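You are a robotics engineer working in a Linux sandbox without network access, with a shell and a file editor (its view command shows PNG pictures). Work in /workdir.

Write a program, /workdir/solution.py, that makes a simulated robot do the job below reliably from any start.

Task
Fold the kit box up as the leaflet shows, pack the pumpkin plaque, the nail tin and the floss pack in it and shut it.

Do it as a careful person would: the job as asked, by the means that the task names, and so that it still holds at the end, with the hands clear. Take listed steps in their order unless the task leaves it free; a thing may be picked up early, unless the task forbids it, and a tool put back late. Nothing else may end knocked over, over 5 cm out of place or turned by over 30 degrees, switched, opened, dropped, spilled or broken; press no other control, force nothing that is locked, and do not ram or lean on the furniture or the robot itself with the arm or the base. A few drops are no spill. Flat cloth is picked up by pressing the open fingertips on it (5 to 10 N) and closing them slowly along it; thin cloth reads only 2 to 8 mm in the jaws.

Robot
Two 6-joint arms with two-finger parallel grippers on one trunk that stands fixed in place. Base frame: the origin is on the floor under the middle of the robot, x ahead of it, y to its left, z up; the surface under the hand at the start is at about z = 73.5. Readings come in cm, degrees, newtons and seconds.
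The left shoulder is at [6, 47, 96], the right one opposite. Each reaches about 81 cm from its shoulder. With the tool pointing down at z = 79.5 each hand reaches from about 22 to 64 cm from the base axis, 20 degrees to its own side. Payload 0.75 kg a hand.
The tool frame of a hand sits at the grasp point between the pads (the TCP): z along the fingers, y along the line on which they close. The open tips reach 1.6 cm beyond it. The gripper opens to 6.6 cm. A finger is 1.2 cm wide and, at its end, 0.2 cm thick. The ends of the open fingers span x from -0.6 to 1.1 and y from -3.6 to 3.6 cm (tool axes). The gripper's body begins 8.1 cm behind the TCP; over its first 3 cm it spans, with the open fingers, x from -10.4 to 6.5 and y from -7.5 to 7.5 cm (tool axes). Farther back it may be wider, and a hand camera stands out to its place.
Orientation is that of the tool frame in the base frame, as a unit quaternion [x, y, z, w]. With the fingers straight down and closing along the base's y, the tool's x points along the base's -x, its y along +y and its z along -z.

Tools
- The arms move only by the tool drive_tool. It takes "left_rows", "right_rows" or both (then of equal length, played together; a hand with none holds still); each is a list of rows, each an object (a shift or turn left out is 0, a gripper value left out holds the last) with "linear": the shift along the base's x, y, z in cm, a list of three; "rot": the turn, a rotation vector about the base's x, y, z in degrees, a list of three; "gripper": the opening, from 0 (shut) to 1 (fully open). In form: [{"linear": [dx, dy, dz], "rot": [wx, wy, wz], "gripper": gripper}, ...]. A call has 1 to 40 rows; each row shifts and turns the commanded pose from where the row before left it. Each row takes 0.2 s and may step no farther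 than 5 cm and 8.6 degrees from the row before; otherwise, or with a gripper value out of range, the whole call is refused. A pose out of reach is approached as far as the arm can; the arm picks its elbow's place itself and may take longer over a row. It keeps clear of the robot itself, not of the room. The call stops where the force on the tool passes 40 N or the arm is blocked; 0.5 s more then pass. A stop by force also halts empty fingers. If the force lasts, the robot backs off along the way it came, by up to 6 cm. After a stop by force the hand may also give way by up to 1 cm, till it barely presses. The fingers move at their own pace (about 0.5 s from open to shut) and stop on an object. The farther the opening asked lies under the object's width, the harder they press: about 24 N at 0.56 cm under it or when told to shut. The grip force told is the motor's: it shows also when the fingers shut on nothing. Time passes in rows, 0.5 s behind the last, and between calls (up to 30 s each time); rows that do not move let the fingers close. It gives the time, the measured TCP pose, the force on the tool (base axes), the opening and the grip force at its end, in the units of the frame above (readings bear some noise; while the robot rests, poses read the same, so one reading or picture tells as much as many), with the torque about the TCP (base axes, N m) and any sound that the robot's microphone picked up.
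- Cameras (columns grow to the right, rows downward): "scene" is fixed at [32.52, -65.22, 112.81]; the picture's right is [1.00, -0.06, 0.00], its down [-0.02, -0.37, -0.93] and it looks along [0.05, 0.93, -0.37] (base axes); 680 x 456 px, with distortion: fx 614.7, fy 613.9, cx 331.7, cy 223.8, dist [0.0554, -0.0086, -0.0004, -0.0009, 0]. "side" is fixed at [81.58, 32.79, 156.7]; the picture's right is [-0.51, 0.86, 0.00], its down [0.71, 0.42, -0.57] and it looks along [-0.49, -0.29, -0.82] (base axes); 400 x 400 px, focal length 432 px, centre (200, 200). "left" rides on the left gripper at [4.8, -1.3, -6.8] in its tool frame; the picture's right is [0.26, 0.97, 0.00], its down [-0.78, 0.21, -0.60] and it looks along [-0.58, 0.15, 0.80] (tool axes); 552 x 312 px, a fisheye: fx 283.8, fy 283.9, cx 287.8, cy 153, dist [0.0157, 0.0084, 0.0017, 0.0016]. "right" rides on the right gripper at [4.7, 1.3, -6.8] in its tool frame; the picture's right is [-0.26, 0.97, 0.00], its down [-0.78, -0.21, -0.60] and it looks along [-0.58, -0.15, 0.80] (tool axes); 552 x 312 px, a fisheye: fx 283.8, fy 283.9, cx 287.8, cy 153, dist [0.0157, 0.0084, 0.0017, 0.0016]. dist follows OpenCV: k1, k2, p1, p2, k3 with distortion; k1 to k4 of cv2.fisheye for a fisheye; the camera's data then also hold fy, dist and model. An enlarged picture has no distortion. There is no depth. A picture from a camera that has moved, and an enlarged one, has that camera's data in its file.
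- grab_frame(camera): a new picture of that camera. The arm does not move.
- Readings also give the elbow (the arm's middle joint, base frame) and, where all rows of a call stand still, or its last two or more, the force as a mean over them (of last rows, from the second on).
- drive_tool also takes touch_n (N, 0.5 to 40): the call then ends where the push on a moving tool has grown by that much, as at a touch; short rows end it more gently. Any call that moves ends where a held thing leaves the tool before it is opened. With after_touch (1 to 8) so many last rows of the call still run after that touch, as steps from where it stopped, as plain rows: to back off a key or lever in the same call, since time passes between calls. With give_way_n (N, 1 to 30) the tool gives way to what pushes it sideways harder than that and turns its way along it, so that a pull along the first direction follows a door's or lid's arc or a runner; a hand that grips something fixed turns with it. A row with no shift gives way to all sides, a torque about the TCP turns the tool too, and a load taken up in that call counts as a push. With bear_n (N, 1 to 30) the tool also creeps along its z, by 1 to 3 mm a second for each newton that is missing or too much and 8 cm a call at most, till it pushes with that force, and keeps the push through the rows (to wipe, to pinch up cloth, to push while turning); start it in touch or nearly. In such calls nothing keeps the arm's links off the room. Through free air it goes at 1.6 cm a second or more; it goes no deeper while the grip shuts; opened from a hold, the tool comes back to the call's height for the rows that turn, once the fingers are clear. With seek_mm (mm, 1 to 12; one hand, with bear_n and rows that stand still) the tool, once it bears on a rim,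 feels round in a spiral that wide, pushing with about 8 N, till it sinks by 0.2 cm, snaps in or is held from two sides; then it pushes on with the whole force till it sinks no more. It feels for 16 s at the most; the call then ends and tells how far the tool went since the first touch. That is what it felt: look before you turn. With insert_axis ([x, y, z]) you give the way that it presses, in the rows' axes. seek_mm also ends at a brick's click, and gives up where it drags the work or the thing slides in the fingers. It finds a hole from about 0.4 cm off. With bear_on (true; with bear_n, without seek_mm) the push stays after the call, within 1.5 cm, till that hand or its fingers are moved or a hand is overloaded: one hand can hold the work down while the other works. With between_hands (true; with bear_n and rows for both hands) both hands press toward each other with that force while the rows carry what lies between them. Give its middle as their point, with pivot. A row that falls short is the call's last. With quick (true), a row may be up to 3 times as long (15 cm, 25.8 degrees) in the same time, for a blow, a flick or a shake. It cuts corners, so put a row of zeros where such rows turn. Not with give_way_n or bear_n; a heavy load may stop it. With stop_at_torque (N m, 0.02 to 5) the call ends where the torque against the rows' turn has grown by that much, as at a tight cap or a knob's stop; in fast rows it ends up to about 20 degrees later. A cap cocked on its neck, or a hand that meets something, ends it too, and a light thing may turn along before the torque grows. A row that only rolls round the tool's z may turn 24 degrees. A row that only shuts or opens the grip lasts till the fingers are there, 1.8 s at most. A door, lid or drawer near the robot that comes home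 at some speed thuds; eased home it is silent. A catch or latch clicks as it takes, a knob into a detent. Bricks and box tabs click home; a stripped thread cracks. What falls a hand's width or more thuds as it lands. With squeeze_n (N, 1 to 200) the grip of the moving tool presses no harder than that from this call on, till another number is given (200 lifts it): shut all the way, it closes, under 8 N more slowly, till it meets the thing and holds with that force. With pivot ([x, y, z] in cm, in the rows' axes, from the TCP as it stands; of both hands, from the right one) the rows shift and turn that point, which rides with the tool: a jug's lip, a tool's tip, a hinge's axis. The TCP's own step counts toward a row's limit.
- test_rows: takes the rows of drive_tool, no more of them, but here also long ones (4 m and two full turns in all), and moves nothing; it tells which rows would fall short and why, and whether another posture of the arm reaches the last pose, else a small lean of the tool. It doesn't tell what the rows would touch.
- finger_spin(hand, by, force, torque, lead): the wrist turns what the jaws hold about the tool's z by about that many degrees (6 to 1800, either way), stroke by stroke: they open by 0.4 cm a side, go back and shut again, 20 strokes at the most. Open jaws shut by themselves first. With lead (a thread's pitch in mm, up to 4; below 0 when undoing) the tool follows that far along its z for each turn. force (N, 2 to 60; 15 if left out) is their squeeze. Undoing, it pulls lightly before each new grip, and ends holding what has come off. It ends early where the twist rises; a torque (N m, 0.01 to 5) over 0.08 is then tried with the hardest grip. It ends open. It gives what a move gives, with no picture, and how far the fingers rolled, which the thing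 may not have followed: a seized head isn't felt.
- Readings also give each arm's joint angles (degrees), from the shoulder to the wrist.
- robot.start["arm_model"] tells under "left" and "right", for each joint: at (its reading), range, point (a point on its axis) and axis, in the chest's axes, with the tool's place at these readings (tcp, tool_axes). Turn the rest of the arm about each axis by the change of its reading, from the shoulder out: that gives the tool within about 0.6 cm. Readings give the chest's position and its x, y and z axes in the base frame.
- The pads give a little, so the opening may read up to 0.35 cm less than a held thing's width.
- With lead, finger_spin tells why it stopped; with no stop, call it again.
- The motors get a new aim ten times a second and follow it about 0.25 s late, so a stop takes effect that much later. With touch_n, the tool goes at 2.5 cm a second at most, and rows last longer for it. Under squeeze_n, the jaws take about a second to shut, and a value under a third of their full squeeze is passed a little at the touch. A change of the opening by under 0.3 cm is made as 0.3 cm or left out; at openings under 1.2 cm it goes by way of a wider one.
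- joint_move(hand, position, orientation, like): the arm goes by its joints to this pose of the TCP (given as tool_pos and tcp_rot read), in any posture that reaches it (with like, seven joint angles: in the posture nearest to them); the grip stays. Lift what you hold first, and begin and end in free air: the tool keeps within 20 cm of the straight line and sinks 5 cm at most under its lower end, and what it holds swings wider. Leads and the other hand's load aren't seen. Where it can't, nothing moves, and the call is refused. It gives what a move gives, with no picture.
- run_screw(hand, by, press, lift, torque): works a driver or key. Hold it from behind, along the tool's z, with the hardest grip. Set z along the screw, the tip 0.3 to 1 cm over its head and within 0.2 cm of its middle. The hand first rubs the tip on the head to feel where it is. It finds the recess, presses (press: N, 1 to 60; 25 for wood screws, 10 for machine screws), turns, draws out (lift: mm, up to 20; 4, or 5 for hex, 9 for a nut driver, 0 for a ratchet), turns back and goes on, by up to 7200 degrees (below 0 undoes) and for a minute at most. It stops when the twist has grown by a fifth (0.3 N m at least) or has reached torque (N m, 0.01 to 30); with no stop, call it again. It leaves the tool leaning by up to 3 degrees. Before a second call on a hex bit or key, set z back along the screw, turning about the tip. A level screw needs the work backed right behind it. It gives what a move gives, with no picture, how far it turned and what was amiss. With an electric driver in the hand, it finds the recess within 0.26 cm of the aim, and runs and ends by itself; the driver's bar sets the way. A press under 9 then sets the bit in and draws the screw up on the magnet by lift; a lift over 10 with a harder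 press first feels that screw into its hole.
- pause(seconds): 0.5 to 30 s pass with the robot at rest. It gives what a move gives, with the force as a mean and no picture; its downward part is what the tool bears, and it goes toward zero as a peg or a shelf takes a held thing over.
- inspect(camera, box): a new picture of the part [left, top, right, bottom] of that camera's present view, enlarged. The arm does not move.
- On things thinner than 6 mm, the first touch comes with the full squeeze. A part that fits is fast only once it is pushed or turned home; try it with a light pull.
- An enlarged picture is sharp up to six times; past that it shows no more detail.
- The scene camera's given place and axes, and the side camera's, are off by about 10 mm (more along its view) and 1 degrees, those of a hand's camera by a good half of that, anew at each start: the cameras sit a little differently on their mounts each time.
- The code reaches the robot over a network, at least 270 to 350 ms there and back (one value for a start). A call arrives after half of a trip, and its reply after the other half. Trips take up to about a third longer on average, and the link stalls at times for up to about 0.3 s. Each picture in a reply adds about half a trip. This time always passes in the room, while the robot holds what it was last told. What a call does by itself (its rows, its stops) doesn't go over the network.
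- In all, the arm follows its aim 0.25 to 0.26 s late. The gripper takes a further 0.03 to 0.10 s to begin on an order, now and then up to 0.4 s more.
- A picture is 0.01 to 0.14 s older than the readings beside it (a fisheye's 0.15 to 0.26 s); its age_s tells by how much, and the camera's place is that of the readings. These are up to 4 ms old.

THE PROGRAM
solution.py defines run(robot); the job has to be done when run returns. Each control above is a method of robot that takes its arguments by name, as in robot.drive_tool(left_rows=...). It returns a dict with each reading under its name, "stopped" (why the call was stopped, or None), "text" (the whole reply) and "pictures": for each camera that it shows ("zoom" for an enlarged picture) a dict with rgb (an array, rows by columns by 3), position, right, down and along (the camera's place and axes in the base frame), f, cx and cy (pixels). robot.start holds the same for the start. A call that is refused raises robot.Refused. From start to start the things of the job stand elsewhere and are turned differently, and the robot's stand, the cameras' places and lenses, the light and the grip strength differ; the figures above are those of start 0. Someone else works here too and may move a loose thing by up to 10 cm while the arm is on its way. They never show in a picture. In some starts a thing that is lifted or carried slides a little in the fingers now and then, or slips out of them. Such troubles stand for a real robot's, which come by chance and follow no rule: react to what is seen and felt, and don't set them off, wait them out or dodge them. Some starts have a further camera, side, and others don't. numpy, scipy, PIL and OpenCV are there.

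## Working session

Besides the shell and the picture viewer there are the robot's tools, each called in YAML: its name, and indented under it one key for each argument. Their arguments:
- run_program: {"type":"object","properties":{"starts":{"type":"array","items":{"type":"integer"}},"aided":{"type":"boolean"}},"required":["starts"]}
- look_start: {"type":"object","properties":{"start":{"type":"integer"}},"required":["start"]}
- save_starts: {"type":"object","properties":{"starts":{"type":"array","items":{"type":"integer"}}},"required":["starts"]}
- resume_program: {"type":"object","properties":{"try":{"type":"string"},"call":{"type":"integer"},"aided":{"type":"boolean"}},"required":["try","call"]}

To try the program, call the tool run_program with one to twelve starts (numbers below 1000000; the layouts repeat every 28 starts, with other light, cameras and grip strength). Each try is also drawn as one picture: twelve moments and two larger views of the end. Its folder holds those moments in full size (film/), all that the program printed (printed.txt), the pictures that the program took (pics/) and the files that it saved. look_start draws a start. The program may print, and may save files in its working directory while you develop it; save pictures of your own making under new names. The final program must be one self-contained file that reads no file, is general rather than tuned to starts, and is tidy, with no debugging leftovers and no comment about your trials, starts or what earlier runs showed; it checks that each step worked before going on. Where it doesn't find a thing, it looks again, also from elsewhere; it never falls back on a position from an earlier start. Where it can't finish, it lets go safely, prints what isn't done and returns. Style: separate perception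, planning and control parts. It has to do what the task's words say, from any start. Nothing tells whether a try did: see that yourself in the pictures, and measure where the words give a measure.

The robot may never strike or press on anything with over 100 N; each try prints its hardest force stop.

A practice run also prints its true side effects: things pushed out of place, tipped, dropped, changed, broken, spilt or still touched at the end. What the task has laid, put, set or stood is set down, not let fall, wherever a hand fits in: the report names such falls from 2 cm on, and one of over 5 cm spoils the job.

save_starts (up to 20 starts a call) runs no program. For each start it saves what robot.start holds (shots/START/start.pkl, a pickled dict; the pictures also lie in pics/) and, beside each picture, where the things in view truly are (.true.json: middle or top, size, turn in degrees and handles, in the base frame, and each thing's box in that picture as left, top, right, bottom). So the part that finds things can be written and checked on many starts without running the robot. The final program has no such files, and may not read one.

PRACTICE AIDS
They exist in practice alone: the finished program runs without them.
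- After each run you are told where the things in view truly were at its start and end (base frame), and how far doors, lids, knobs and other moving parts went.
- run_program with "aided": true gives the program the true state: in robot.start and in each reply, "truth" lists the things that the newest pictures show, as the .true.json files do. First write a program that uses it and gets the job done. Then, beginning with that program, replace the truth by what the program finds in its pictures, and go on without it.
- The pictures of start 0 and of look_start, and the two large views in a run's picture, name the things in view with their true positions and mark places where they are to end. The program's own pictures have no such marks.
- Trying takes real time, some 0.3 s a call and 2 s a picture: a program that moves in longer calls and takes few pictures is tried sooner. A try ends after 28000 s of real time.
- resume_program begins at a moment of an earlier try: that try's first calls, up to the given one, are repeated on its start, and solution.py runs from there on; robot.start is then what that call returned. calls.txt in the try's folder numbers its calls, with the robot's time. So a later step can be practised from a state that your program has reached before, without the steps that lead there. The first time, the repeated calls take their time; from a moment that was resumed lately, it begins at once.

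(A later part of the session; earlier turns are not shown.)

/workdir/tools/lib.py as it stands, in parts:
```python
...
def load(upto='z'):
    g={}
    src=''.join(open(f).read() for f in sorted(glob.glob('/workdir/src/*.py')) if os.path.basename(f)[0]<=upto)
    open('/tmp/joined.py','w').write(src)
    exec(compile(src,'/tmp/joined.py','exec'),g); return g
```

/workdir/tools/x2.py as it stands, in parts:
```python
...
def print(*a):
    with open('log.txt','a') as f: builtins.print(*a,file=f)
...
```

```bash
cd /workdir && cat tools/dev.py tools/e.py tools/mk.py tools/lg tools/lib.py
```

```text
# ======== development wrapper
import pickle, base64, builtins, traceback
np.set_printoptions(precision=2, suppress=True, linewidth=200)
DEV = {'n': 0, 'pics': [], 'truth': {}}
def parts():
    o = ''
    for k, t in DEV['truth'].items():
        if k == 'kit box': o = f"[{t['centre'][0]},{t['centre'][1]} {t['yaw']:.0f}" + (f" t{t['tilt']}" if t['tilt'] else '') + o
        elif abs(t.get('now', 0)) > 1.5: o += ' ' + ''.join(w[0] for w in k[8:].split()) + f"={t['now']:.0f}" + ('' if t['n'] >= DEV['n'] - 1 else '?')
    return o + ']' if o else ''
def note(*a):
    with open('log.txt', 'a') as f: builtins.print(DEV['n'], *[round(float(x), 2) if isinstance(x, (float, np.floating)) else x for x in a], parts(), file=f)
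class Counted:
    def __init__(s, r): s.r = r; s.start = r.start; s.Refused = r.Refused
    def __getattr__(s, k):
        def f(**kw):
            r = getattr(s.r, k)(**kw); DEV['n'] += 1
            for t in r.get('truth', []): DEV['truth'][t['name']] = {**t, 'n': DEV['n']}
            for key in r:
                if 'sound' in key or 'heard' in key: note('SOUND', r[key])
            return r
        return f
_look = Arm.look
def look_(self, margin=5):
    v, c = _look(self, margin); j = DEV.get('job')
    with open('views.pkl', 'ab') as f:
        pickle.dump(dict(n=DEV['n'], side=self.side, rgb=v.rgb.astype(np.uint8), hidden=np.packbits(v.hidden), view={k: x for k, x in v.__dict__.items() if k not in ('rgb', 'hidden')}, camera=c, box=j and j.box, angles=j and dict(j.angles), truth=dict(DEV['truth'])), f)
    return v, c
Arm.look = look_
def save(job, tag):
    def arm(a): d = dict(a.__dict__); d.pop('link'); c = d.pop('calibration'); d['cal'] = (c.side, c.nominal_lens, c.errors, c.anchor); return d
    st = dict(n=DEV['n'], truth=DEV['truth'], left=arm(job.left), right=arm(job.right), job={k: v for k, v in job.__dict__.items() if k not in ('link', 'left', 'right')})
    pickle.dump(st, open(f'state_{tag}.pkl', 'wb')); note('SAVE', tag)
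def begin(robot):
    robot = Counted(robot)
    if not STATE:
        job = DEV['job'] = Job(robot); return job
    st = pickle.loads(base64.b64decode(STATE)); job = DEV['job'] = Job.__new__(Job); job.link = Link(robot); job.__dict__.update(st['job']); DEV['n'] = st['n']; DEV['truth'] = st['truth']
    for side in ('left', 'right'):
        a = Arm.__new__(Arm); d = st[side]; a.calibration = Calibration(*d.pop('cal')); a.__dict__.update(d); a.link = job.link; setattr(job, side, a)
    return job
def true_angles(job):
    names = {'front wall': 'front', 'wall top': 'top', 'inner wall': 'inner', 'back wall': 'back', 'lid flap': 'flap', 'left lid wing': 'left wing', 'right lid wing': 'right wing'}
    for k, t in DEV['truth'].items():
        if 'now' in t: job.angles[names.get(k[8:], k[8:])] = t['now']
def st(arm, tag, F=None):
    F = np.eye(4) if F is None else F; p = inv(F) @ arm.pose(); e = inv(F) @ arm.aim()
    note(tag, 'p', p[:3, 3].round(2), 'e', (p - e)[:3, 3].round(1), rotvec(p[:3, :3] @ e[:3, :3].T).round(1), 'F', (F[:3, :3].T @ arm.force()).round(), 'w', arm.opening(), arm.reading('grip_force'))
def run(robot):
    job = begin(robot)
    try: experiment(job)
    except Exception: note(traceback.format_exc()[-700:])
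def experiment(job):
    job.set_up(); save(job,'cal'); a=job.left
    for (x,y,yaw) in((0,0,0),(-5,5,-90)):
        R=downward(yaw+place_of(job.box)[2],3,0); P=lambda z:frame(R,apply(job.box,(x,y,z+.15)))
        a.travel(P(1.5),0.5); a.trim(); st(a,'over',job.box)
        for z in np.arange(.8,-1,-.2):
            a.move(Step(P(z)),rest=1)
            if a.force()[2]>4: break
        st(a,'touch',job.box)
    # drag
    for (x,y),goal in(((0,0),(33,20,0)),((0,0),(33,20,15)),((0,-13.3),(33,20,0)),((10.3,7),(33,20,15))):
        R=downward(-90); G=lambda B,z,N=0:Step(B@frame(R,(x,y,z+.15)),4.4 if x else OPEN,-N*Z)
        a.travel(G(job.box,1.5).pose,G(job.box,1.5).opening); a.trim(); a.move(G(job.box,0),G(job.box,0,12),speed=.7,rest=1); st(a,'press',job.box)
        b0=place_of(job.box); a.move(*[G(lying(*(b0+(np.array(goal)-b0)*t)),0,12) for t in np.linspace(0,1,5)[1:]],speed=1,spin=3,rest=1); st(a,'dragged',lying(*goal))
        job.box=lying(*goal); a.move(G(job.box,0),G(job.box,3))
        a.travel(a.viewpoint(apply(job.box,(0,2,0)),downward(0,20,0),30),OPEN); v=a.look(); job.box,_=find_blank([v]); job.observe(a)
# mk.py [run tag]: joins src + dev + tools/e.py into solution.py, optionally with a saved state
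import sys,glob,base64,pickle
src=''.join(open(f).read() for f in sorted(glob.glob('/workdir/src/*.py')))
state=''
if len(sys.argv)>2:
    f=glob.glob(f'/workdir/runs/{sys.argv[1]}*/state_{sys.argv[2]}.pkl')[0]; state=base64.b64encode(open(f,'rb').read()).decode(); print(f,'call',pickle.load(open(f,'rb'))['n'])
s=src+open('/workdir/tools/dev.py').read()+f'\nSTATE = {state!r}\n'+open('/workdir/tools/e.py').read()
compile(s,'solution.py','exec'); open('/workdir/solution.py','w').write(s)
#!/bin/bash
# lg [n runs] [grep -v pattern]
for d in $(ls -d /workdir/runs/* | tail -${1:-1}); do echo "== $(basename $d)"; grep -v "${2:-^$}" $d/log.txt | sed 's/np.float64//g; s/\[ */[/g; s/\. /  /g; s/\.\]/]/g; s/  */ /g' | cut -c1-230; done
import glob,sys,os
def load(upto='z'):
    g={}
    src=''.join(open(f).read() for f in sorted(glob.glob('/workdir/src/*.py')) if os.path.basename(f)[0]<=upto)
    open('/tmp/joined.py','w').write(src)
    exec(compile(src,'/tmp/joined.py','exec'),g); return g
```

```bash
cd /workdir && cat tools/e0.py tools/e_old030.py tools/x2.py; ls pics start0/pics; cat runs/030_start0/log.txt | cut -c1-200 | tail -60
```

```text
class Exp:
    def __init__(s,robot):
        robot=Counted(robot); s.b=Bot(robot); s.r=robot; s.h='left'; s.O=0.7; s.sync(); s.corr=np.zeros(3); s.z=0.24; s.p=0; s.psi=0
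    def sync(s):
        t=s.b.truth('kit box'); s.yaw=t['yaw']; s.c=np.r_[t['centre'][:2],73.5]
    def W(s,x,z,phi,w=6.6,g=None,N=0,side=1):
        R=rz(s.yaw)@ry(phi)@rz(s.psi)@Rot.from_euler('x',s.p,degrees=True).as_matrix()@ori(-90); at=s.b.at[s.h]=np.array([-0.55*np.sign(s.p),side*w/2+s.O,0])
        return (s.c+rz(s.yaw)@np.array([x,0,z])-R@at,R,g,np.array([0,0,-N])+(s.corr if N else 0))
    def go(s,*way,**kw):
        s.b.go(left=list(way),**kw)
    def bear(s,x,phi,N,w=6.6,g=None,tries=1,**kw):
        for i in range(tries):
            s.go(s.W(x,s.z,phi,w,g,N),**kw); e=s.b.force(s.h)-[0,0,N]; s.corr=np.clip(s.corr+e*[0.4,0.4,0.6],-12,12)
            if abs(e[2])<2.5: break
    def st(s,tag):
        b=s.b; F=b.force('left'); T=np.array(b.last['left_ft_torque']); p,R=b.pose('left'); Q=rz(-s.yaw)
        Fb=Q@F; Tb=Q@T
        inner=Q@(p+R@[-0.55*np.sign(s.p),b.last['left_grip_width']/2+s.O,0]-s.c)
        ph=np.degrees(np.arcsin(-R[2,1])); r=(inner-Q@(p-1.6*R[:,2]-s.c))/100
        s.M=r[2]*Fb[0]-r[0]*Fb[2]-Tb[1]
        print(s.r.n,tag,'in',inner[[0,2]],'phi %.1f'%ph,'F',Fb.round(0),'M %.2f'%s.M,'w',b.last['left_grip_width'],b.last['left_grip_force'],b.parts())
        return Fb,Tb,inner
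    def level(s,X,N):
        s.go(s.W(X,1.5,2,g=1),hold=1); s.b.learn('left')
        for z in np.arange(0.7,-1,-0.2):
            s.go(s.W(X,z,2),hold=1)
            if s.b.force('left')[2]>3.5: break
        s.z=s.st('contact')[2][2]-0.03; s.corr*=0; s.bear(X,2,N*0.6)
        phi=1
        while phi>-9:
            phi-=0.7; s.bear(X,phi,N*0.7,hold=1)
            if (rz(-s.yaw)@s.b.last['left_ft_torque'])[1]>0: break
        s.st('touch'); return phi+0.5
    def scoop(s,X,top=24,N=22,F=15):
        b=s.b; s.p,s.psi=14,12
        s.go(s.W(X,2.5,2)); p0=s.level(X,N)+0.2
        s.bear(X,p0,N,6.2,tries=2)
        s.go(s.W(X,s.z,p0,6.2,5.0/6.6,N),hold=5,squeeze_n=4)
        for k in range(6):
            p0-=0.3; s.bear(X,p0,N,6.2); s.st('low')
            if s.M<-0.4: break
        s.bear(X,p0+1.2,N,6.2); s.bear(X,p0+1.2,N,6.2,hold=3,squeeze_n=F); s.st('firm')
        for d in np.linspace(0,top,4)[1:]: s.bear(X,p0+d,N,6.1,turn=2); s.st(d)
        s.release(X,p0+top); s.p=s.psi=0; s.z=0.23; return p0
    def release(s,X,phi):
        w=s.b.width('left'); s.corr*=0
        s.go(s.W(X,s.z,phi,w,None,6)); s.go(s.W(X,s.z,phi,6.6,1,4),hold=1); s.go(s.W(X,1.5,phi)); s.sync()
    def land(s,X,phi,N):
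        s.go(s.W(X,1.8,phi),s.W(X,1.2,phi),hold=1); s.b.learn('left'); s.go(s.W(X,s.z,phi)); s.corr*=0; s.bear(X,phi,N*0.6); s.bear(X,phi,N); s.st('land')
def run(robot):
    e=Exp(robot); b=e.b
    b.go(left=[e.W(3,12,3,g=1)],right=[([35,-30,100],ori())])
    p0=e.scoop(-6.5)
    X=-6.3; N=20; e.land(X,0,N)
    e.bear(X,0,N,5.9,3.5/6.6,hold=4,squeeze_n=12); e.st('squeeze')
    for d in(10,20,30,38,48): e.bear(X,d,N,b.width('left'),turn=2.5)
    e.st(d); e.release(X,48)
    def P(d,th,g=None,N=0,lat=0):
        a=np.radians(th); return e.W(-7.65-d*np.cos(a)-lat*np.sin(a),0.15+d*np.sin(a)-lat*np.cos(a),th-90,0,g,N)
    e.go(e.W(-7,6,0),P(8,45,4.2/6.6,lat=0.5),hold=1,squeeze_n=200); b.learn('left'); e.st('pre'); e.sync()
    e.go(P(5,45,lat=0.6),P(2.2,45,lat=0.1),step=1,hold=1); e.st('in')
    e.go(P(2.0,45,0),hold=5); e.st('shut'); robot.grab_frame(camera='scene')
    for th in(55,65): e.go(P(2,th,None,5),turn=3); e.st(th)
    e.c+=[-5,10,0]; e.go(P(2,65,None,3),step=1); e.st('drag')
    for top in(90,115,140):
        for th in (top-15,top): e.go(P(2,th,None,10),turn=3,hold=1); e.st(th)
        robot.grab_frame(camera='scene')
        back=max(48,0.6*(top-20))
        e.go(P(2,back,None,2),turn=4); e.go(P(2,back,2.5/6.6),hold=3); e.st('open'); e.sync()
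        e.go(P(2,back,0),hold=4); e.st('shut')
import numpy as np, pickle, cv2, builtins
from scipy.spatial.transform import Rotation as Rot
np.set_printoptions(precision=2,suppress=True,linewidth=200)
def print(*a):
    with open('log.txt','a') as f: builtins.print(*a,file=f)
DOWN=np.diag([-1.,1,-1]); UP=np.array([0,0,1.])
def rz(a):
    c,s=np.cos(np.radians(a)),np.sin(np.radians(a)); return np.array([[c,-s,0],[s,c,0],[0,0,1]])
def ry(a):
    c,s=np.cos(np.radians(a)),np.sin(np.radians(a)); return np.array([[c,0,s],[0,1,0],[-s,0,c]])
def ori(yaw=0,tilt=0,az=0): return rz(az)@ry(-tilt)@rz(yaw-az)@DOWN
def ik(h,tip,R):
    s=1 if h=='right' else -1
    w=np.asarray(tip,float)-R[:,2]*21.6-[6,-47*s,96]
    az=np.degrees(np.arctan2(w[1],w[0])); r=np.hypot(w[0],w[1]); d=np.linalg.norm(w)
    if d>60.55: return None
    a=np.degrees(np.arccos((30.59**2+d*d-900)/(2*30.59*d))); b=np.degrees(np.arccos((900+d*d-30.59**2)/(60*d)))
    e=np.degrees(np.arctan2(r,w[2])); q2=e-a-11.23; fore=e+b
    M=(rz(az)@ry(fore)).T@R
    q6=np.degrees(np.arccos(M[2,2])); q5=np.degrees(np.arctan2(M[1,2],M[0,2])); q7=np.degrees(np.arctan2(M[2,1],-M[2,0]))
    return np.array([s*az,q2,fore-q2,s*q5,q6,s*q7])
def fk(h,q):
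    s=1 if h=='right' else -1
    A=rz(s*q[0]); R=A@ry(q[1]+q[2])@rz(s*q[3])@ry(q[4])@rz(s*q[5])
    return np.array([6,-47*s,96])+A@(ry(q[1]+11.23)@UP*30.59+ry(q[1]+q[2])@UP*30)+R[:,2]*21.6,R
HALF=np.array([0.02,0.75,0.38,0.1,0.2,0.1])
def sag(q):
    r=30.59*np.sin(np.radians(q[1]+11.23))+30*np.sin(np.radians(q[1]+q[2]))
    return np.array([0,0.0245*r,0.42*np.sin(np.radians(q[1]+q[2])),0,0.08,0])

KJ=np.array([0.75,5,4,1.0,2,0.5])
def torques(h,q,point,F):
    s=1 if h=='right' else -1
    A=rz(s*q[0]); sh=np.array([6,-47*s,96]); el=sh+A@ry(q[1]+11.23)@UP*30.59; Bm=A@ry(q[1]+q[2]); wr=el+Bm@UP*30
    C=Bm@rz(s*q[3]); ax=[s*UP,A[:,1],A[:,1],s*Bm[:,2],C[:,1],s*(C@ry(q[4]))[:,2]]
    return np.array([a@np.cross((point-o)/100,F) for a,o in zip(ax,[sh,sh,el,wr,wr,wr])])
class Counted:
    def __init__(s,r): s.r=r; s.n=0; s.start=r.start; s.Refused=r.Refused
    def __getattr__(s,k):
        def f(**kw): s.n+=1; return getattr(s.r,k)(**kw)
        return f
class Bot:
    def __init__(s,robot):
        s.r=robot; s.last=robot.start; s.cmd={}; s.des={}; s.q={}; s.sg={}; s.bias={}; s.F={}; s.at={}; s.tau={}
        for h in('left','right'):
            tip,R=s.pose(h); p=tip-R[:,2]*1.6+[0,0,1.5]
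            s.last=robot.joint_move(hand=h,position=p.tolist(),orientation=Rot.from_matrix(R).as_quat().tolist())
            s.cmd[h]=(p,R); s.des[h]=s.pose(h); s.q[h]=ik(h,*s.des[h]); s.sg[h]=np.zeros(6); s.bias[h]=np.zeros(6)
            s.F[h]=np.zeros(3); s.at[h]=np.zeros(3); s.tau[h]=np.zeros(6)
    def pose(s,h):
        R=Rot.from_quat(s.last[h+'_tcp_rot']).as_matrix(); return np.array(s.last[h+'_tool_pos'],float)+1.6*R[:,2],R
    def tip(s,h): return s.pose(h)[0]
    def width(s,h): return s.last[h+'_grip_width']
    def force(s,h): return np.array(s.last.get(h+'_mean force',s.last[h+'_ft_force']))
    def rows(s,h,way,step,turn):
        out=[]
        for w in way:
            t0,R0=s.des[h]; tip,R1=np.array(w[0],float),w[1]; g=w[2] if len(w)>2 else None
            F0=s.F[h]; F1=np.array(w[3],float) if len(w)>3 else np.zeros(3)
            rv=Rot.from_matrix(R1@R0.T).as_rotvec()
            n=max(1,int(np.ceil(max(np.linalg.norm(tip-t0)/step,np.degrees(np.linalg.norm(rv))/turn,np.linalg.norm(F1-F0)/8)-1e-6)))
            for i in range(1,n+1):
                t,Rd=s.des[h]=(t0+(tip-t0)*i/n,Rot.from_rotvec(rv*i/n).as_matrix()@R0); s.F[h]=F0+(F1-F0)*i/n
                q=ik(h,t,Rd); assert q is not None,('reach',h,t)
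                tau=torques(h,q,t+Rd@s.at[h],s.F[h])/KJ
                s.sg[h]=np.clip(s.sg[h]+(q-s.q[h]+0.3*(tau-s.tau[h]))/0.06,-1,1); s.q[h]=q; s.tau[h]=tau
                tn,Rn=fk(h,q-sag(q)+HALF*s.sg[h]-s.bias[h]+tau); pn=tn-1.6*Rn[:,2]; p,R=s.cmd[h]
                row={'linear':(pn-p).tolist(),'rot':np.degrees(Rot.from_matrix(Rn@R.T).as_rotvec()).tolist()}
                if g is not None: row['gripper']=float(np.clip(g,0,1))
                out.append(row); s.cmd[h]=(pn,Rn)
        return out
    def go(s,left=None,right=None,step=2.5,turn=6,hold=0,**kw):
        rr={h:s.rows(h,w,step,turn) for h,w in(('left',left),('right',right)) if w}
        n=max(len(v) for v in rr.values())+hold
        for v in rr.values(): v+=[{'linear':[0,0,0]}]*(n-len(v))
        for i in range(0,n,40):
            s.last=s.r.drive_tool(**{h+'_rows':v[i:i+40] for h,v in rr.items()},**kw)
            for k in s.last:
                if 'out of reach' in k: print('!!',k[:20],s.last[k][:150])
            if s.last['stopped']:
                print('STOP',s.last['stopped'][:90])
                for h in rr:
                    t,R=s.des[h]=s.pose(h); s.cmd[h]=(t-1.6*R[:,2],R); s.q[h]=ik(h,t,R); s.F[h]=np.zeros(3); s.tau[h]=np.zeros(6)
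                break
        return s.last
    def learn(s,h):
        t,R=s.pose(h); q=ik(h,t,R); tn,Rn=fk(h,q-sag(q)+HALF*s.sg[h]); s.cmd[h]=(tn-1.6*Rn[:,2],Rn)
    def show(s,h,tag=''):
        p,R=s.pose(h)
        print(tag,h[0],'des',s.des[h][0],'err',p-s.des[h][0],'drot',np.degrees(Rot.from_matrix(R@s.des[h][1].T).as_rotvec()).round(1),'F',s.force(h).round(1),s.parts())
    def truth(s,name):
        for t in s.last.get('truth',[]):
            if t['name']==name: return t
    def parts(s):
        o=''
        for t in s.last.get('truth',[]):
            if t['name']=='kit box': o=f"box {t['centre'][0]},{t['centre'][1]},{t['centre'][2]} {t['yaw']:.0f} t{t['tilt']}"+o
            elif abs(t.get('now',0))>0.5: o+=' '+''.join(w[0] for w in t['name'][8:].split())+f"={t['now']:.1f}"
        return o
pics:
g.png
leaf.png
m.png
m_left0.png
m_left1.png
m_right0.png
m_right1.png
m_scene0.png
m_scene1.png
rect.png

start0/pics:
000_left.json
000_left.png
000_right.json
000_right.png
000_scene.json
000_scene.png
000_side.json
000_side.png
10 contact in [-6.65 -0.  ] phi 2.1 F [-4.  3.  7.] M -0.15 w 6.57 0.0 box 43.7,11.2,73.6 -8 t0
14 touch in [-6.62 -0.  ] phi -0.2 F [ 2. -1. 15.] M -0.97 w 6.59 0.1 box 43.7,11.2,73.6 -7 t0
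18 low in [-6.7  -0.02] phi -0.3 F [ 4. -3. 18.] M -0.39 w 5.8 5.1 box 43.6,11.2,73.6 -8 t0
19 low in [-6.75 -0.  ] phi -0.5 F [ 3. -4. 20.] M -0.91 w 5.73 2.8 box 43.6,11.2,73.6 -8 t0
21 firm in [-6.78 -0.02] phi 0.2 F [-2.  2. 22.] M -0.02 w 5.67 13.4 box 43.6,11.2,73.6 -8 t0 ls=0.8
22 8.0 in [-6.8  -0.02] phi 6.8 F [-1.  1. 24.] M 0.13 w 5.67 13.3 box 43.6,11.2,73.6 -8 t0 ls=7.8
23 16.0 in [-6.99 -0.02] phi 14.4 F [-3.  1. 22.] M 0.30 w 5.46 9.6 box 43.6,11.2,73.6 -8 t0 ls=15.5
24 24.0 in [-7.13 -0.01] phi 22.1 F [ 0.  0. 22.] M 0.28 w 5.29 6.0 box 43.6,11.2,73.6 -8 t0 ls=23.2
31 land in [-6.21  0.21] phi -0.2 F [ 1. -1. 19.] M 0.07 w 6.59 0.1 box 44.2,11.2,73.6 -7 t0 ls=6.3
32 squeeze in [-6.39  0.22] phi 0.1 F [-4.  4. 21.] M 0.01 w 6.01 11.6 box 44.1,11.3,73.6 -7 t0 ls=6.7
37 48 in [-7.2   0.35] phi 47.3 F [-2.  2. 21.] M 0.31 w 5.04 11.5 box 44.1,11.3,73.6 -7 t0 ls=54.5
!! left hand out of rea row 17 (row 17: the arm would meet the robot's body; short by 0.6 cm and 6.0 degrees)
41 pre in [-11.73   6.83] phi -40.2 F [ 1. -0.  1.] M -0.15 w 4.2 0.0 box 44.8,11.7,73.7 -6 t0 ls=25.3
42 in in [-8.31  3.29] phi -44.8 F [-8.  8. 11.] M -0.61 w 4.14 0.1 box 44.8,11.7,73.7 -6 t0 ls=25.3
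43 shut in [-8.97  2.09] phi -45.5 F [-4.  5. 12.] M 0.13 w 0.38 24.1 box 45.1,11.4,73.7 -7 t0 ls=33.6
44 55 in [-8.67  2.55] phi -35.7 F [ 1. -2.  4.] M 0.34 w 0.29 24.7 box 45.1,11.4,73.6 -8 t0 ls=46.2 rbe=1.1
45 65 in [-8.41  2.79] phi -25.9 F [ 1. -1.  4.] M 0.25 w 0.32 23.9 box 45.1,11.5,73.6 -9 t0 ls=55.4 rbe=1.1
46 drag in [-8.18  2.93] phi -26.0 F [ 3. -4.  7.] M 0.30 w 0.29 24.5 box 40.3,20.5,73.6 -12 t0 ls=55.4 rbe=1.1
47 75 in [-8.    3.03] phi -16.2 F [-4.  1. 23.] M 0.30 w 0.38 24.0 box 40.2,20.7,73.6 -12 t0 ls=62.8 rbe=1.1
48 90 in [-7.27  3.25] phi -2.2 F [-1. -5. 20.] M 0.31 w 0.34 23.9 box 40.2,20.7,73.6 -12 t0 ls=78.1 rbe=1.1
!! left hand out of rea row 9 (row 9: the arm would meet the robot's body; short by 0.2 cm and 3.0 degrees)
50 open in [-7.83  2.38] phi -31.2 F [ 1. -1. -1.] M 0.09 w 2.52 0.0 box 40.3,21.1,73.7 -11 t0 ls=39.5 rbe=1.1
51 shut in [-8.32  2.47] phi -32.4 F [ 1. -1.  6.] M 0.25 w 0.23 24.1 box 40.4,20.8,73.6 -14 t0 ls=53.4 rbe=1.1
52 100 in [-7.23  2.44] phi 20.2 F [ 0. -1. 10.] M 0.24 w 0.21 23.8 box 39.7,22.3,73.6 -16 t0 ls=107.3 rbe=1.0
53 115 in [-6.89  2.07] phi 35.5 F [-3.  1.  5.] M 0.25 w 0.21 24.1 box 39.6,22.8,73.6 -15 t0 ls=123.5 rbe=1.0
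55 open in [-7.6  2.3] phi -22.0 F [ 0.  0. -0.] M 0.05 w 2.5 0.1 box 40.3,22.0,73.7 -14 t0 ls=65.0 rbe=1.0
56 shut in [-8.67  2.03] phi -21.9 F [ 2. -2.  0.] M 0.02 w 0.21 24.4 box 39.6,22.6,73.7 -19 t0 ls=66.8 rbe=0.9
57 125 in [-6.53  1.67] phi 45.6 F [-4.  1.  2.] M 0.29 w 0.21 24.0 box 40.4,24.5,74.0 -18 t2 ls=132.0 bw=-0.9 rs=1.2 rfe=0.8 rbe=0.9
58 140 in [-5.73  1.89] phi 59.6 F [-9.  3. 14.] M 1.94 w 0.27 23.8 box 40.9,24.1,74.1 -17 t4 ls=138.6 lfe=-7.9 fw=0.8 lbe=-7.9 bw=1.1 rs=3.7 rfe=0.8 rbe=0.9
60 open in [-7.07  2.36] phi -7.1 F [ 1. -0. -3.] M 0.16 w 2.5 0.0 box 39.9,23.4,73.7 -19 t0 ls=78.5 lfe=-1.2 lbe=-1.1 rs=1.2 rfe=0.8 rbe=0.9
61 shut in [-8.2   2.32] phi -7.4 F [ 3. -1.  0.] M -0.08 w 0.21 24.0 box 39.7,24.6,73.7 -24 t0 ls=81.4 lfe=-1.2 lbe=-1.1 rs=1.1 rfe=0.7 rbe=0.8
```

View /workdir/start0/pics/000_scene.png

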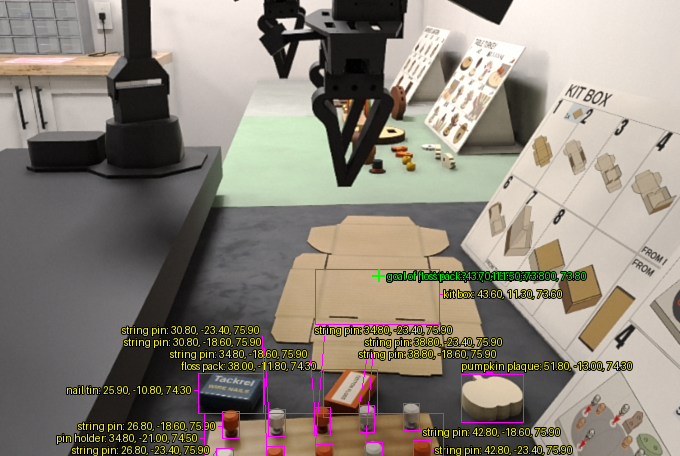

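View /workdir/pics/leaf.png

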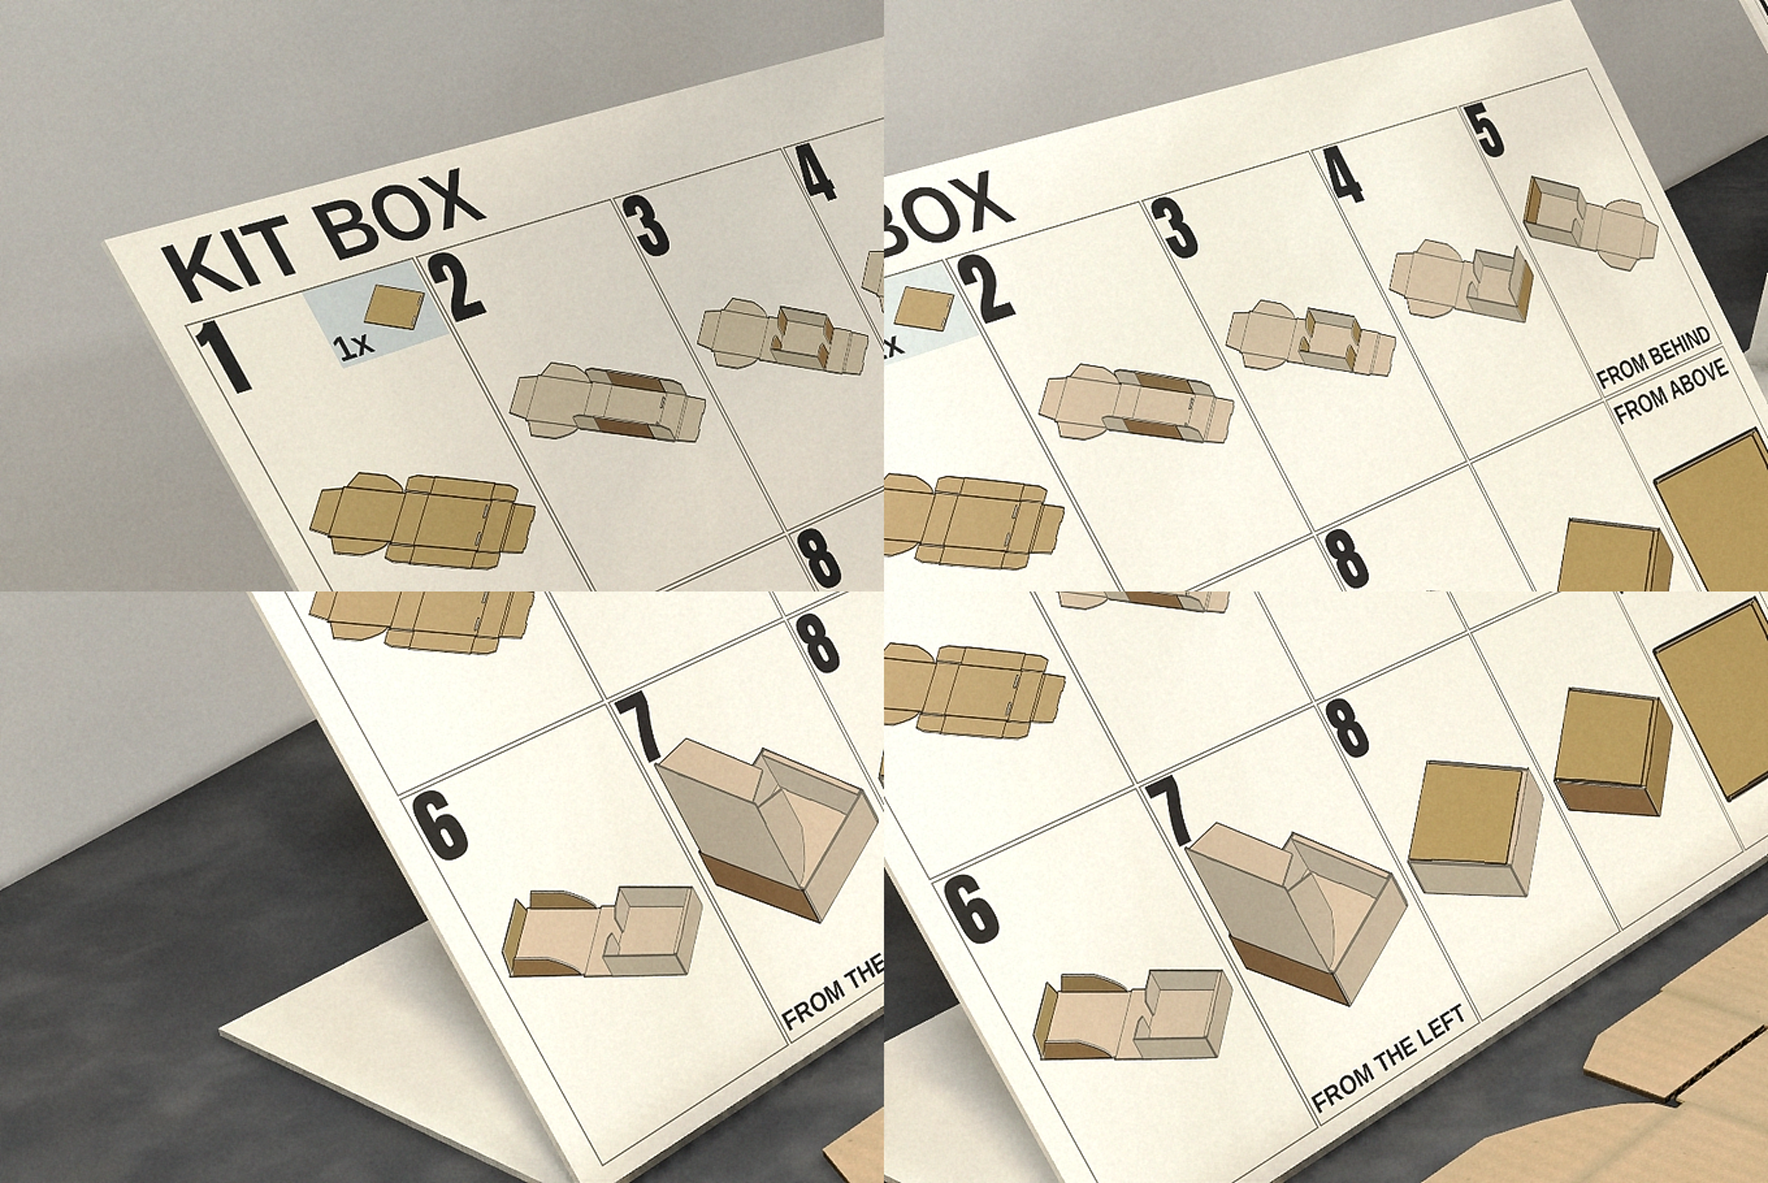

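```bash
cd /workdir && cat tools/lay.py; ls runs/031_start16 runs/031_start16/pics | head -40; cat runs/031_start16/printed.txt | head -30; python3 -c "
import json
d=json.load(open('shots/0/pics/000_scene.true.json')) if False else None
import glob
print(glob.glob('shots/0/*')+glob.glob('shots/0/*/*'))"
```

```text
import sys; sys.path.insert(0,'/workdir/tools'); import lib; globals().update(lib.load('c'))
import json,glob,pickle
tiles=[]; names={}; k=3.4
for s in range(28):
    T={}
    for f in glob.glob(f'shots/{s}/pics/*.true.json'):
        for t in json.load(open(f))['things']:
            if 'centre' in t: T[t['name'],tuple(t['centre'])]=t
    d=pickle.load(open(f'shots/{s}/start.pkl','rb'))
    Xg,Yg=np.meshgrid(10+np.arange(240)/k,72-np.arange(370)/k); P=np.stack([Xg,Yg,Xg*0+73.5],-1); im=np.zeros((370,240,3),np.uint8)
    for c in('scene','side'):
        if c not in d['pictures']: continue
        v=View(d['pictures'][c]); uv=v.pixels(apply(inv(v.pose),P)).astype(np.float32); w=cv2.remap(v.rgb,uv[...,0],uv[...,1],cv2.INTER_LINEAR).astype(np.uint8)
        m=v.sees(uv)
        if c=='scene' or not (im.any(-1).mean()>.75): im[m]=w[m]
    im=im[...,::-1].copy(); px=lambda P:np.int32(np.c_[(P[:,0]-10)*k,(72-P[:,1])*k])
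    for y in(0,20,40,60): cv2.polylines(im,[px(np.array([[10,y],[85,y]]))],0,(0,220,220))
    for x in(17,40,60): cv2.polylines(im,[px(np.array([[x,72],[x,-50]]))],0,(0,220,220))
    for (n,c),t in T.items():
        names[n]=names.get(n,0)+1
        if n=='string pin' or 'size' not in t: continue
        a=np.radians(t.get('yaw',0)); R=np.array([[np.cos(a),-np.sin(a)],[np.sin(a),np.cos(a)]]); w,h=np.array(t['size'][:2])/2
        P=np.array([[-w,-h],[w,-h],[w,h],[-w,h]])
        col=(0,0,255) if n in('nail tin','floss pack','pumpkin plaque') else (255,0,0)
        if n=='kit box': P=np.array([[-7,-19],[7,-19],[7.5,-13],[13,-13],[13,13],[11.7,25],[6,31.6],[-6,31.6],[-11.7,25],[-13,13],[-13,-13],[-7.5,-13]]); col=(0,120,200)
        cv2.polylines(im,[px(P@R.T+c[:2])],1,col)
    cv2.putText(im,str(s),(2,15),0,.5,(0,255,0)); tiles.append(im)
print(names)
cv2.imwrite('pics/m.png',np.vstack([np.hstack(tiles[i:i+7]) for i in range(0,28,7)]))
runs/031_start16:
calls.txt
film
film.png
log.txt
pics
printed.txt
solution.py
state_cal.pkl
views.pkl

runs/031_start16/pics:
000_left.json
000_left.png
000_right.json
000_right.png
000_scene.json
000_scene.png
000_side.json
000_side.png
006_left.json
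006_left.png
009_left.json
009_left.png
012_left.json
012_left.png
015_left.json
015_left.png
018_left.json
018_left.png
021_left.json
021_left.png
024_left.json
024_left.png
027_left.json
027_left.png
031_right.json
031_right.png
034_right.json
034_right.png
['shots/0/start.pkl', 'shots/0/pics', 'shots/0/pics/000_scene.png', 'shots/0/pics/000_left.json', 'shots/0/pics/000_left.png', 'shots/0/pics/000_side.true.json', 'shots/0/pics/000_scene.json', 'shots/0/pics/000_scene.true.json', 'shots/0/pics/000_right.true.json', 'shots/0/pics/000_right.png', 'shots/0/pics/000_left.true.json', 'shots/0/pics/000_side.json', 'shots/0/pics/000_right.json', 'shots/0/pics/000_side.png']
```

```bash
cd /workdir && tools/lg; sed -n 70,76p runs/031_start16/calls.txt | cut -c1-120; sed -n 30,36p runs/031_start16/calls.txt | cut -c1-100; head -3 runs/031_start16/calls.txt | cut -c1-100; python3 tools/lay.py >/dev/null
```

```text
== 031_start16
19 calibrated left [-0 0.1 -0.1 -0.9 0.2 -0.1 -0.2 0.3 0.2 0.1 -0.2 0.3 -0.1 0.1 0 ] [3.8 2.2 3.7 3.6 2.5 2 1.7] [35.79 11.32 4.85] [35.7,11.0 5]
32 calibrated right [-0 0.3 -1 1.7 -0.7 -1.3 0.2 0.4 -0.3 0 0.3 0.4 -0.1 -0.1 0.1] [1.3 0.9 1.6 3.3 1.1 6.4] [35.85 11.35 5.16] [35.7,11.0 5]
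33 SAVE cal [35.7,11.0 5]
34 over p [-0.04 -0.03 1.76] e [-0 -0 0.1] [-0 -0.1 -0.1] F [-0 0 1] w 0.59 0.0 [35.7,11.0 5]
40 touch p [-0.03 0.01 0.22] e [-0 0 0.3] [0.1 0.1 -0.2] F [-1 3 8] w 0.58 0.0 [35.7,11.0 5]
41 over p [-4.88 5.01 1.67] e [0.1 0 0 ] [-0.1 0.2 0.2] F [1 -0 2] w 0.59 0.1 [35.7,11.0 5]
46 touch p [-5.03 4.95 0.24] e [-0 -0 0.1] [-0.1 -0.3 -0.2] F [-0 -0 6] w 0.59 0.6 [35.7,11.0 5]
48 press p [-0.11 0.01 0.19] e [-0.1 0 0 ] [0.2 -0.1 -0.3] F [-2 1 20] w 6.59 0.1 [35.6,11.0 5]
49 dragged p [-0.15 -0.43 0.23] e [-0.1 -0.4 0.1] [-0.6 -0.3 0.4] F [3 -6 8] w 6.59 0.2 [33.0,18.8 1]
53 seen [33.24 19.15 0.96] {} 1.0 329 [33.0,18.8 1]
55 press p [-0.04 0.11 0.19] e [-0 0.1 0 ] [0.1 -0.1 -0.2] F [1 -2 20] w 6.59 0.1 [33.0,18.8 1]
56 dragged p [-0.02 0.06 0.23] e [-0 0.1 0.1] [0.1 0 -0.5] F [4 -3 7] w 6.58 0.0 [33.0,18.8 1]
60 seen [33.21 19.15 0.95] {} 0.99 334 [33.0,18.8 1]
62 press p [0.01 -13.12 0.21] e [0 0.2 0.1] [-0.1 -0.1 -0.2] F [1 1 19] w 6.59 0.0 [33.0,18.8 1]
63 dragged p [-0.01 -13.39 0.23] e [-0 -0.1 0.1] [-0.6 -0.2 0.9] F [4 -7 8] w 6.58 0.0 [32.7,19.4 1]
67 seen [32.88 19.73 0.56] {} 1.0 342 [32.7,19.4 1]
69 press p [10.13 7.2 0.16] e [-0.2 0.2 0 ] [0.1 0 0.3] F [-2 2 22] w 4.43 0.8 [32.8,19.4 1]
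70 dragged p [10.29 6.49 0.13] e [-0 -0.5 -0 ] [-0.5 -0.8 -0.9] F [3 -5 6] w 4.38 0.0 [32.2,19.3 7]
74 seen [32.39 19.58 7.68] {} 1.0 334 [32.2,19.3 8]
70 180.2 s drive_tool
71 181.9 s drive_tool
72 187.2 s drive_tool
73 187.6 s grab_frame
74 188.8 s grab_frame
30 77.7 s grab_frame
31 84.2 s drive_tool
32 84.6 s grab_frame
33 89.8 s drive_tool
34 93.9 s drive_tool
35 95.1 s drive_tool
36 96.4 s drive_tool
1 0.9 s joint_move
2 2.0 s joint_move
3 5.1 s drive_tool
```

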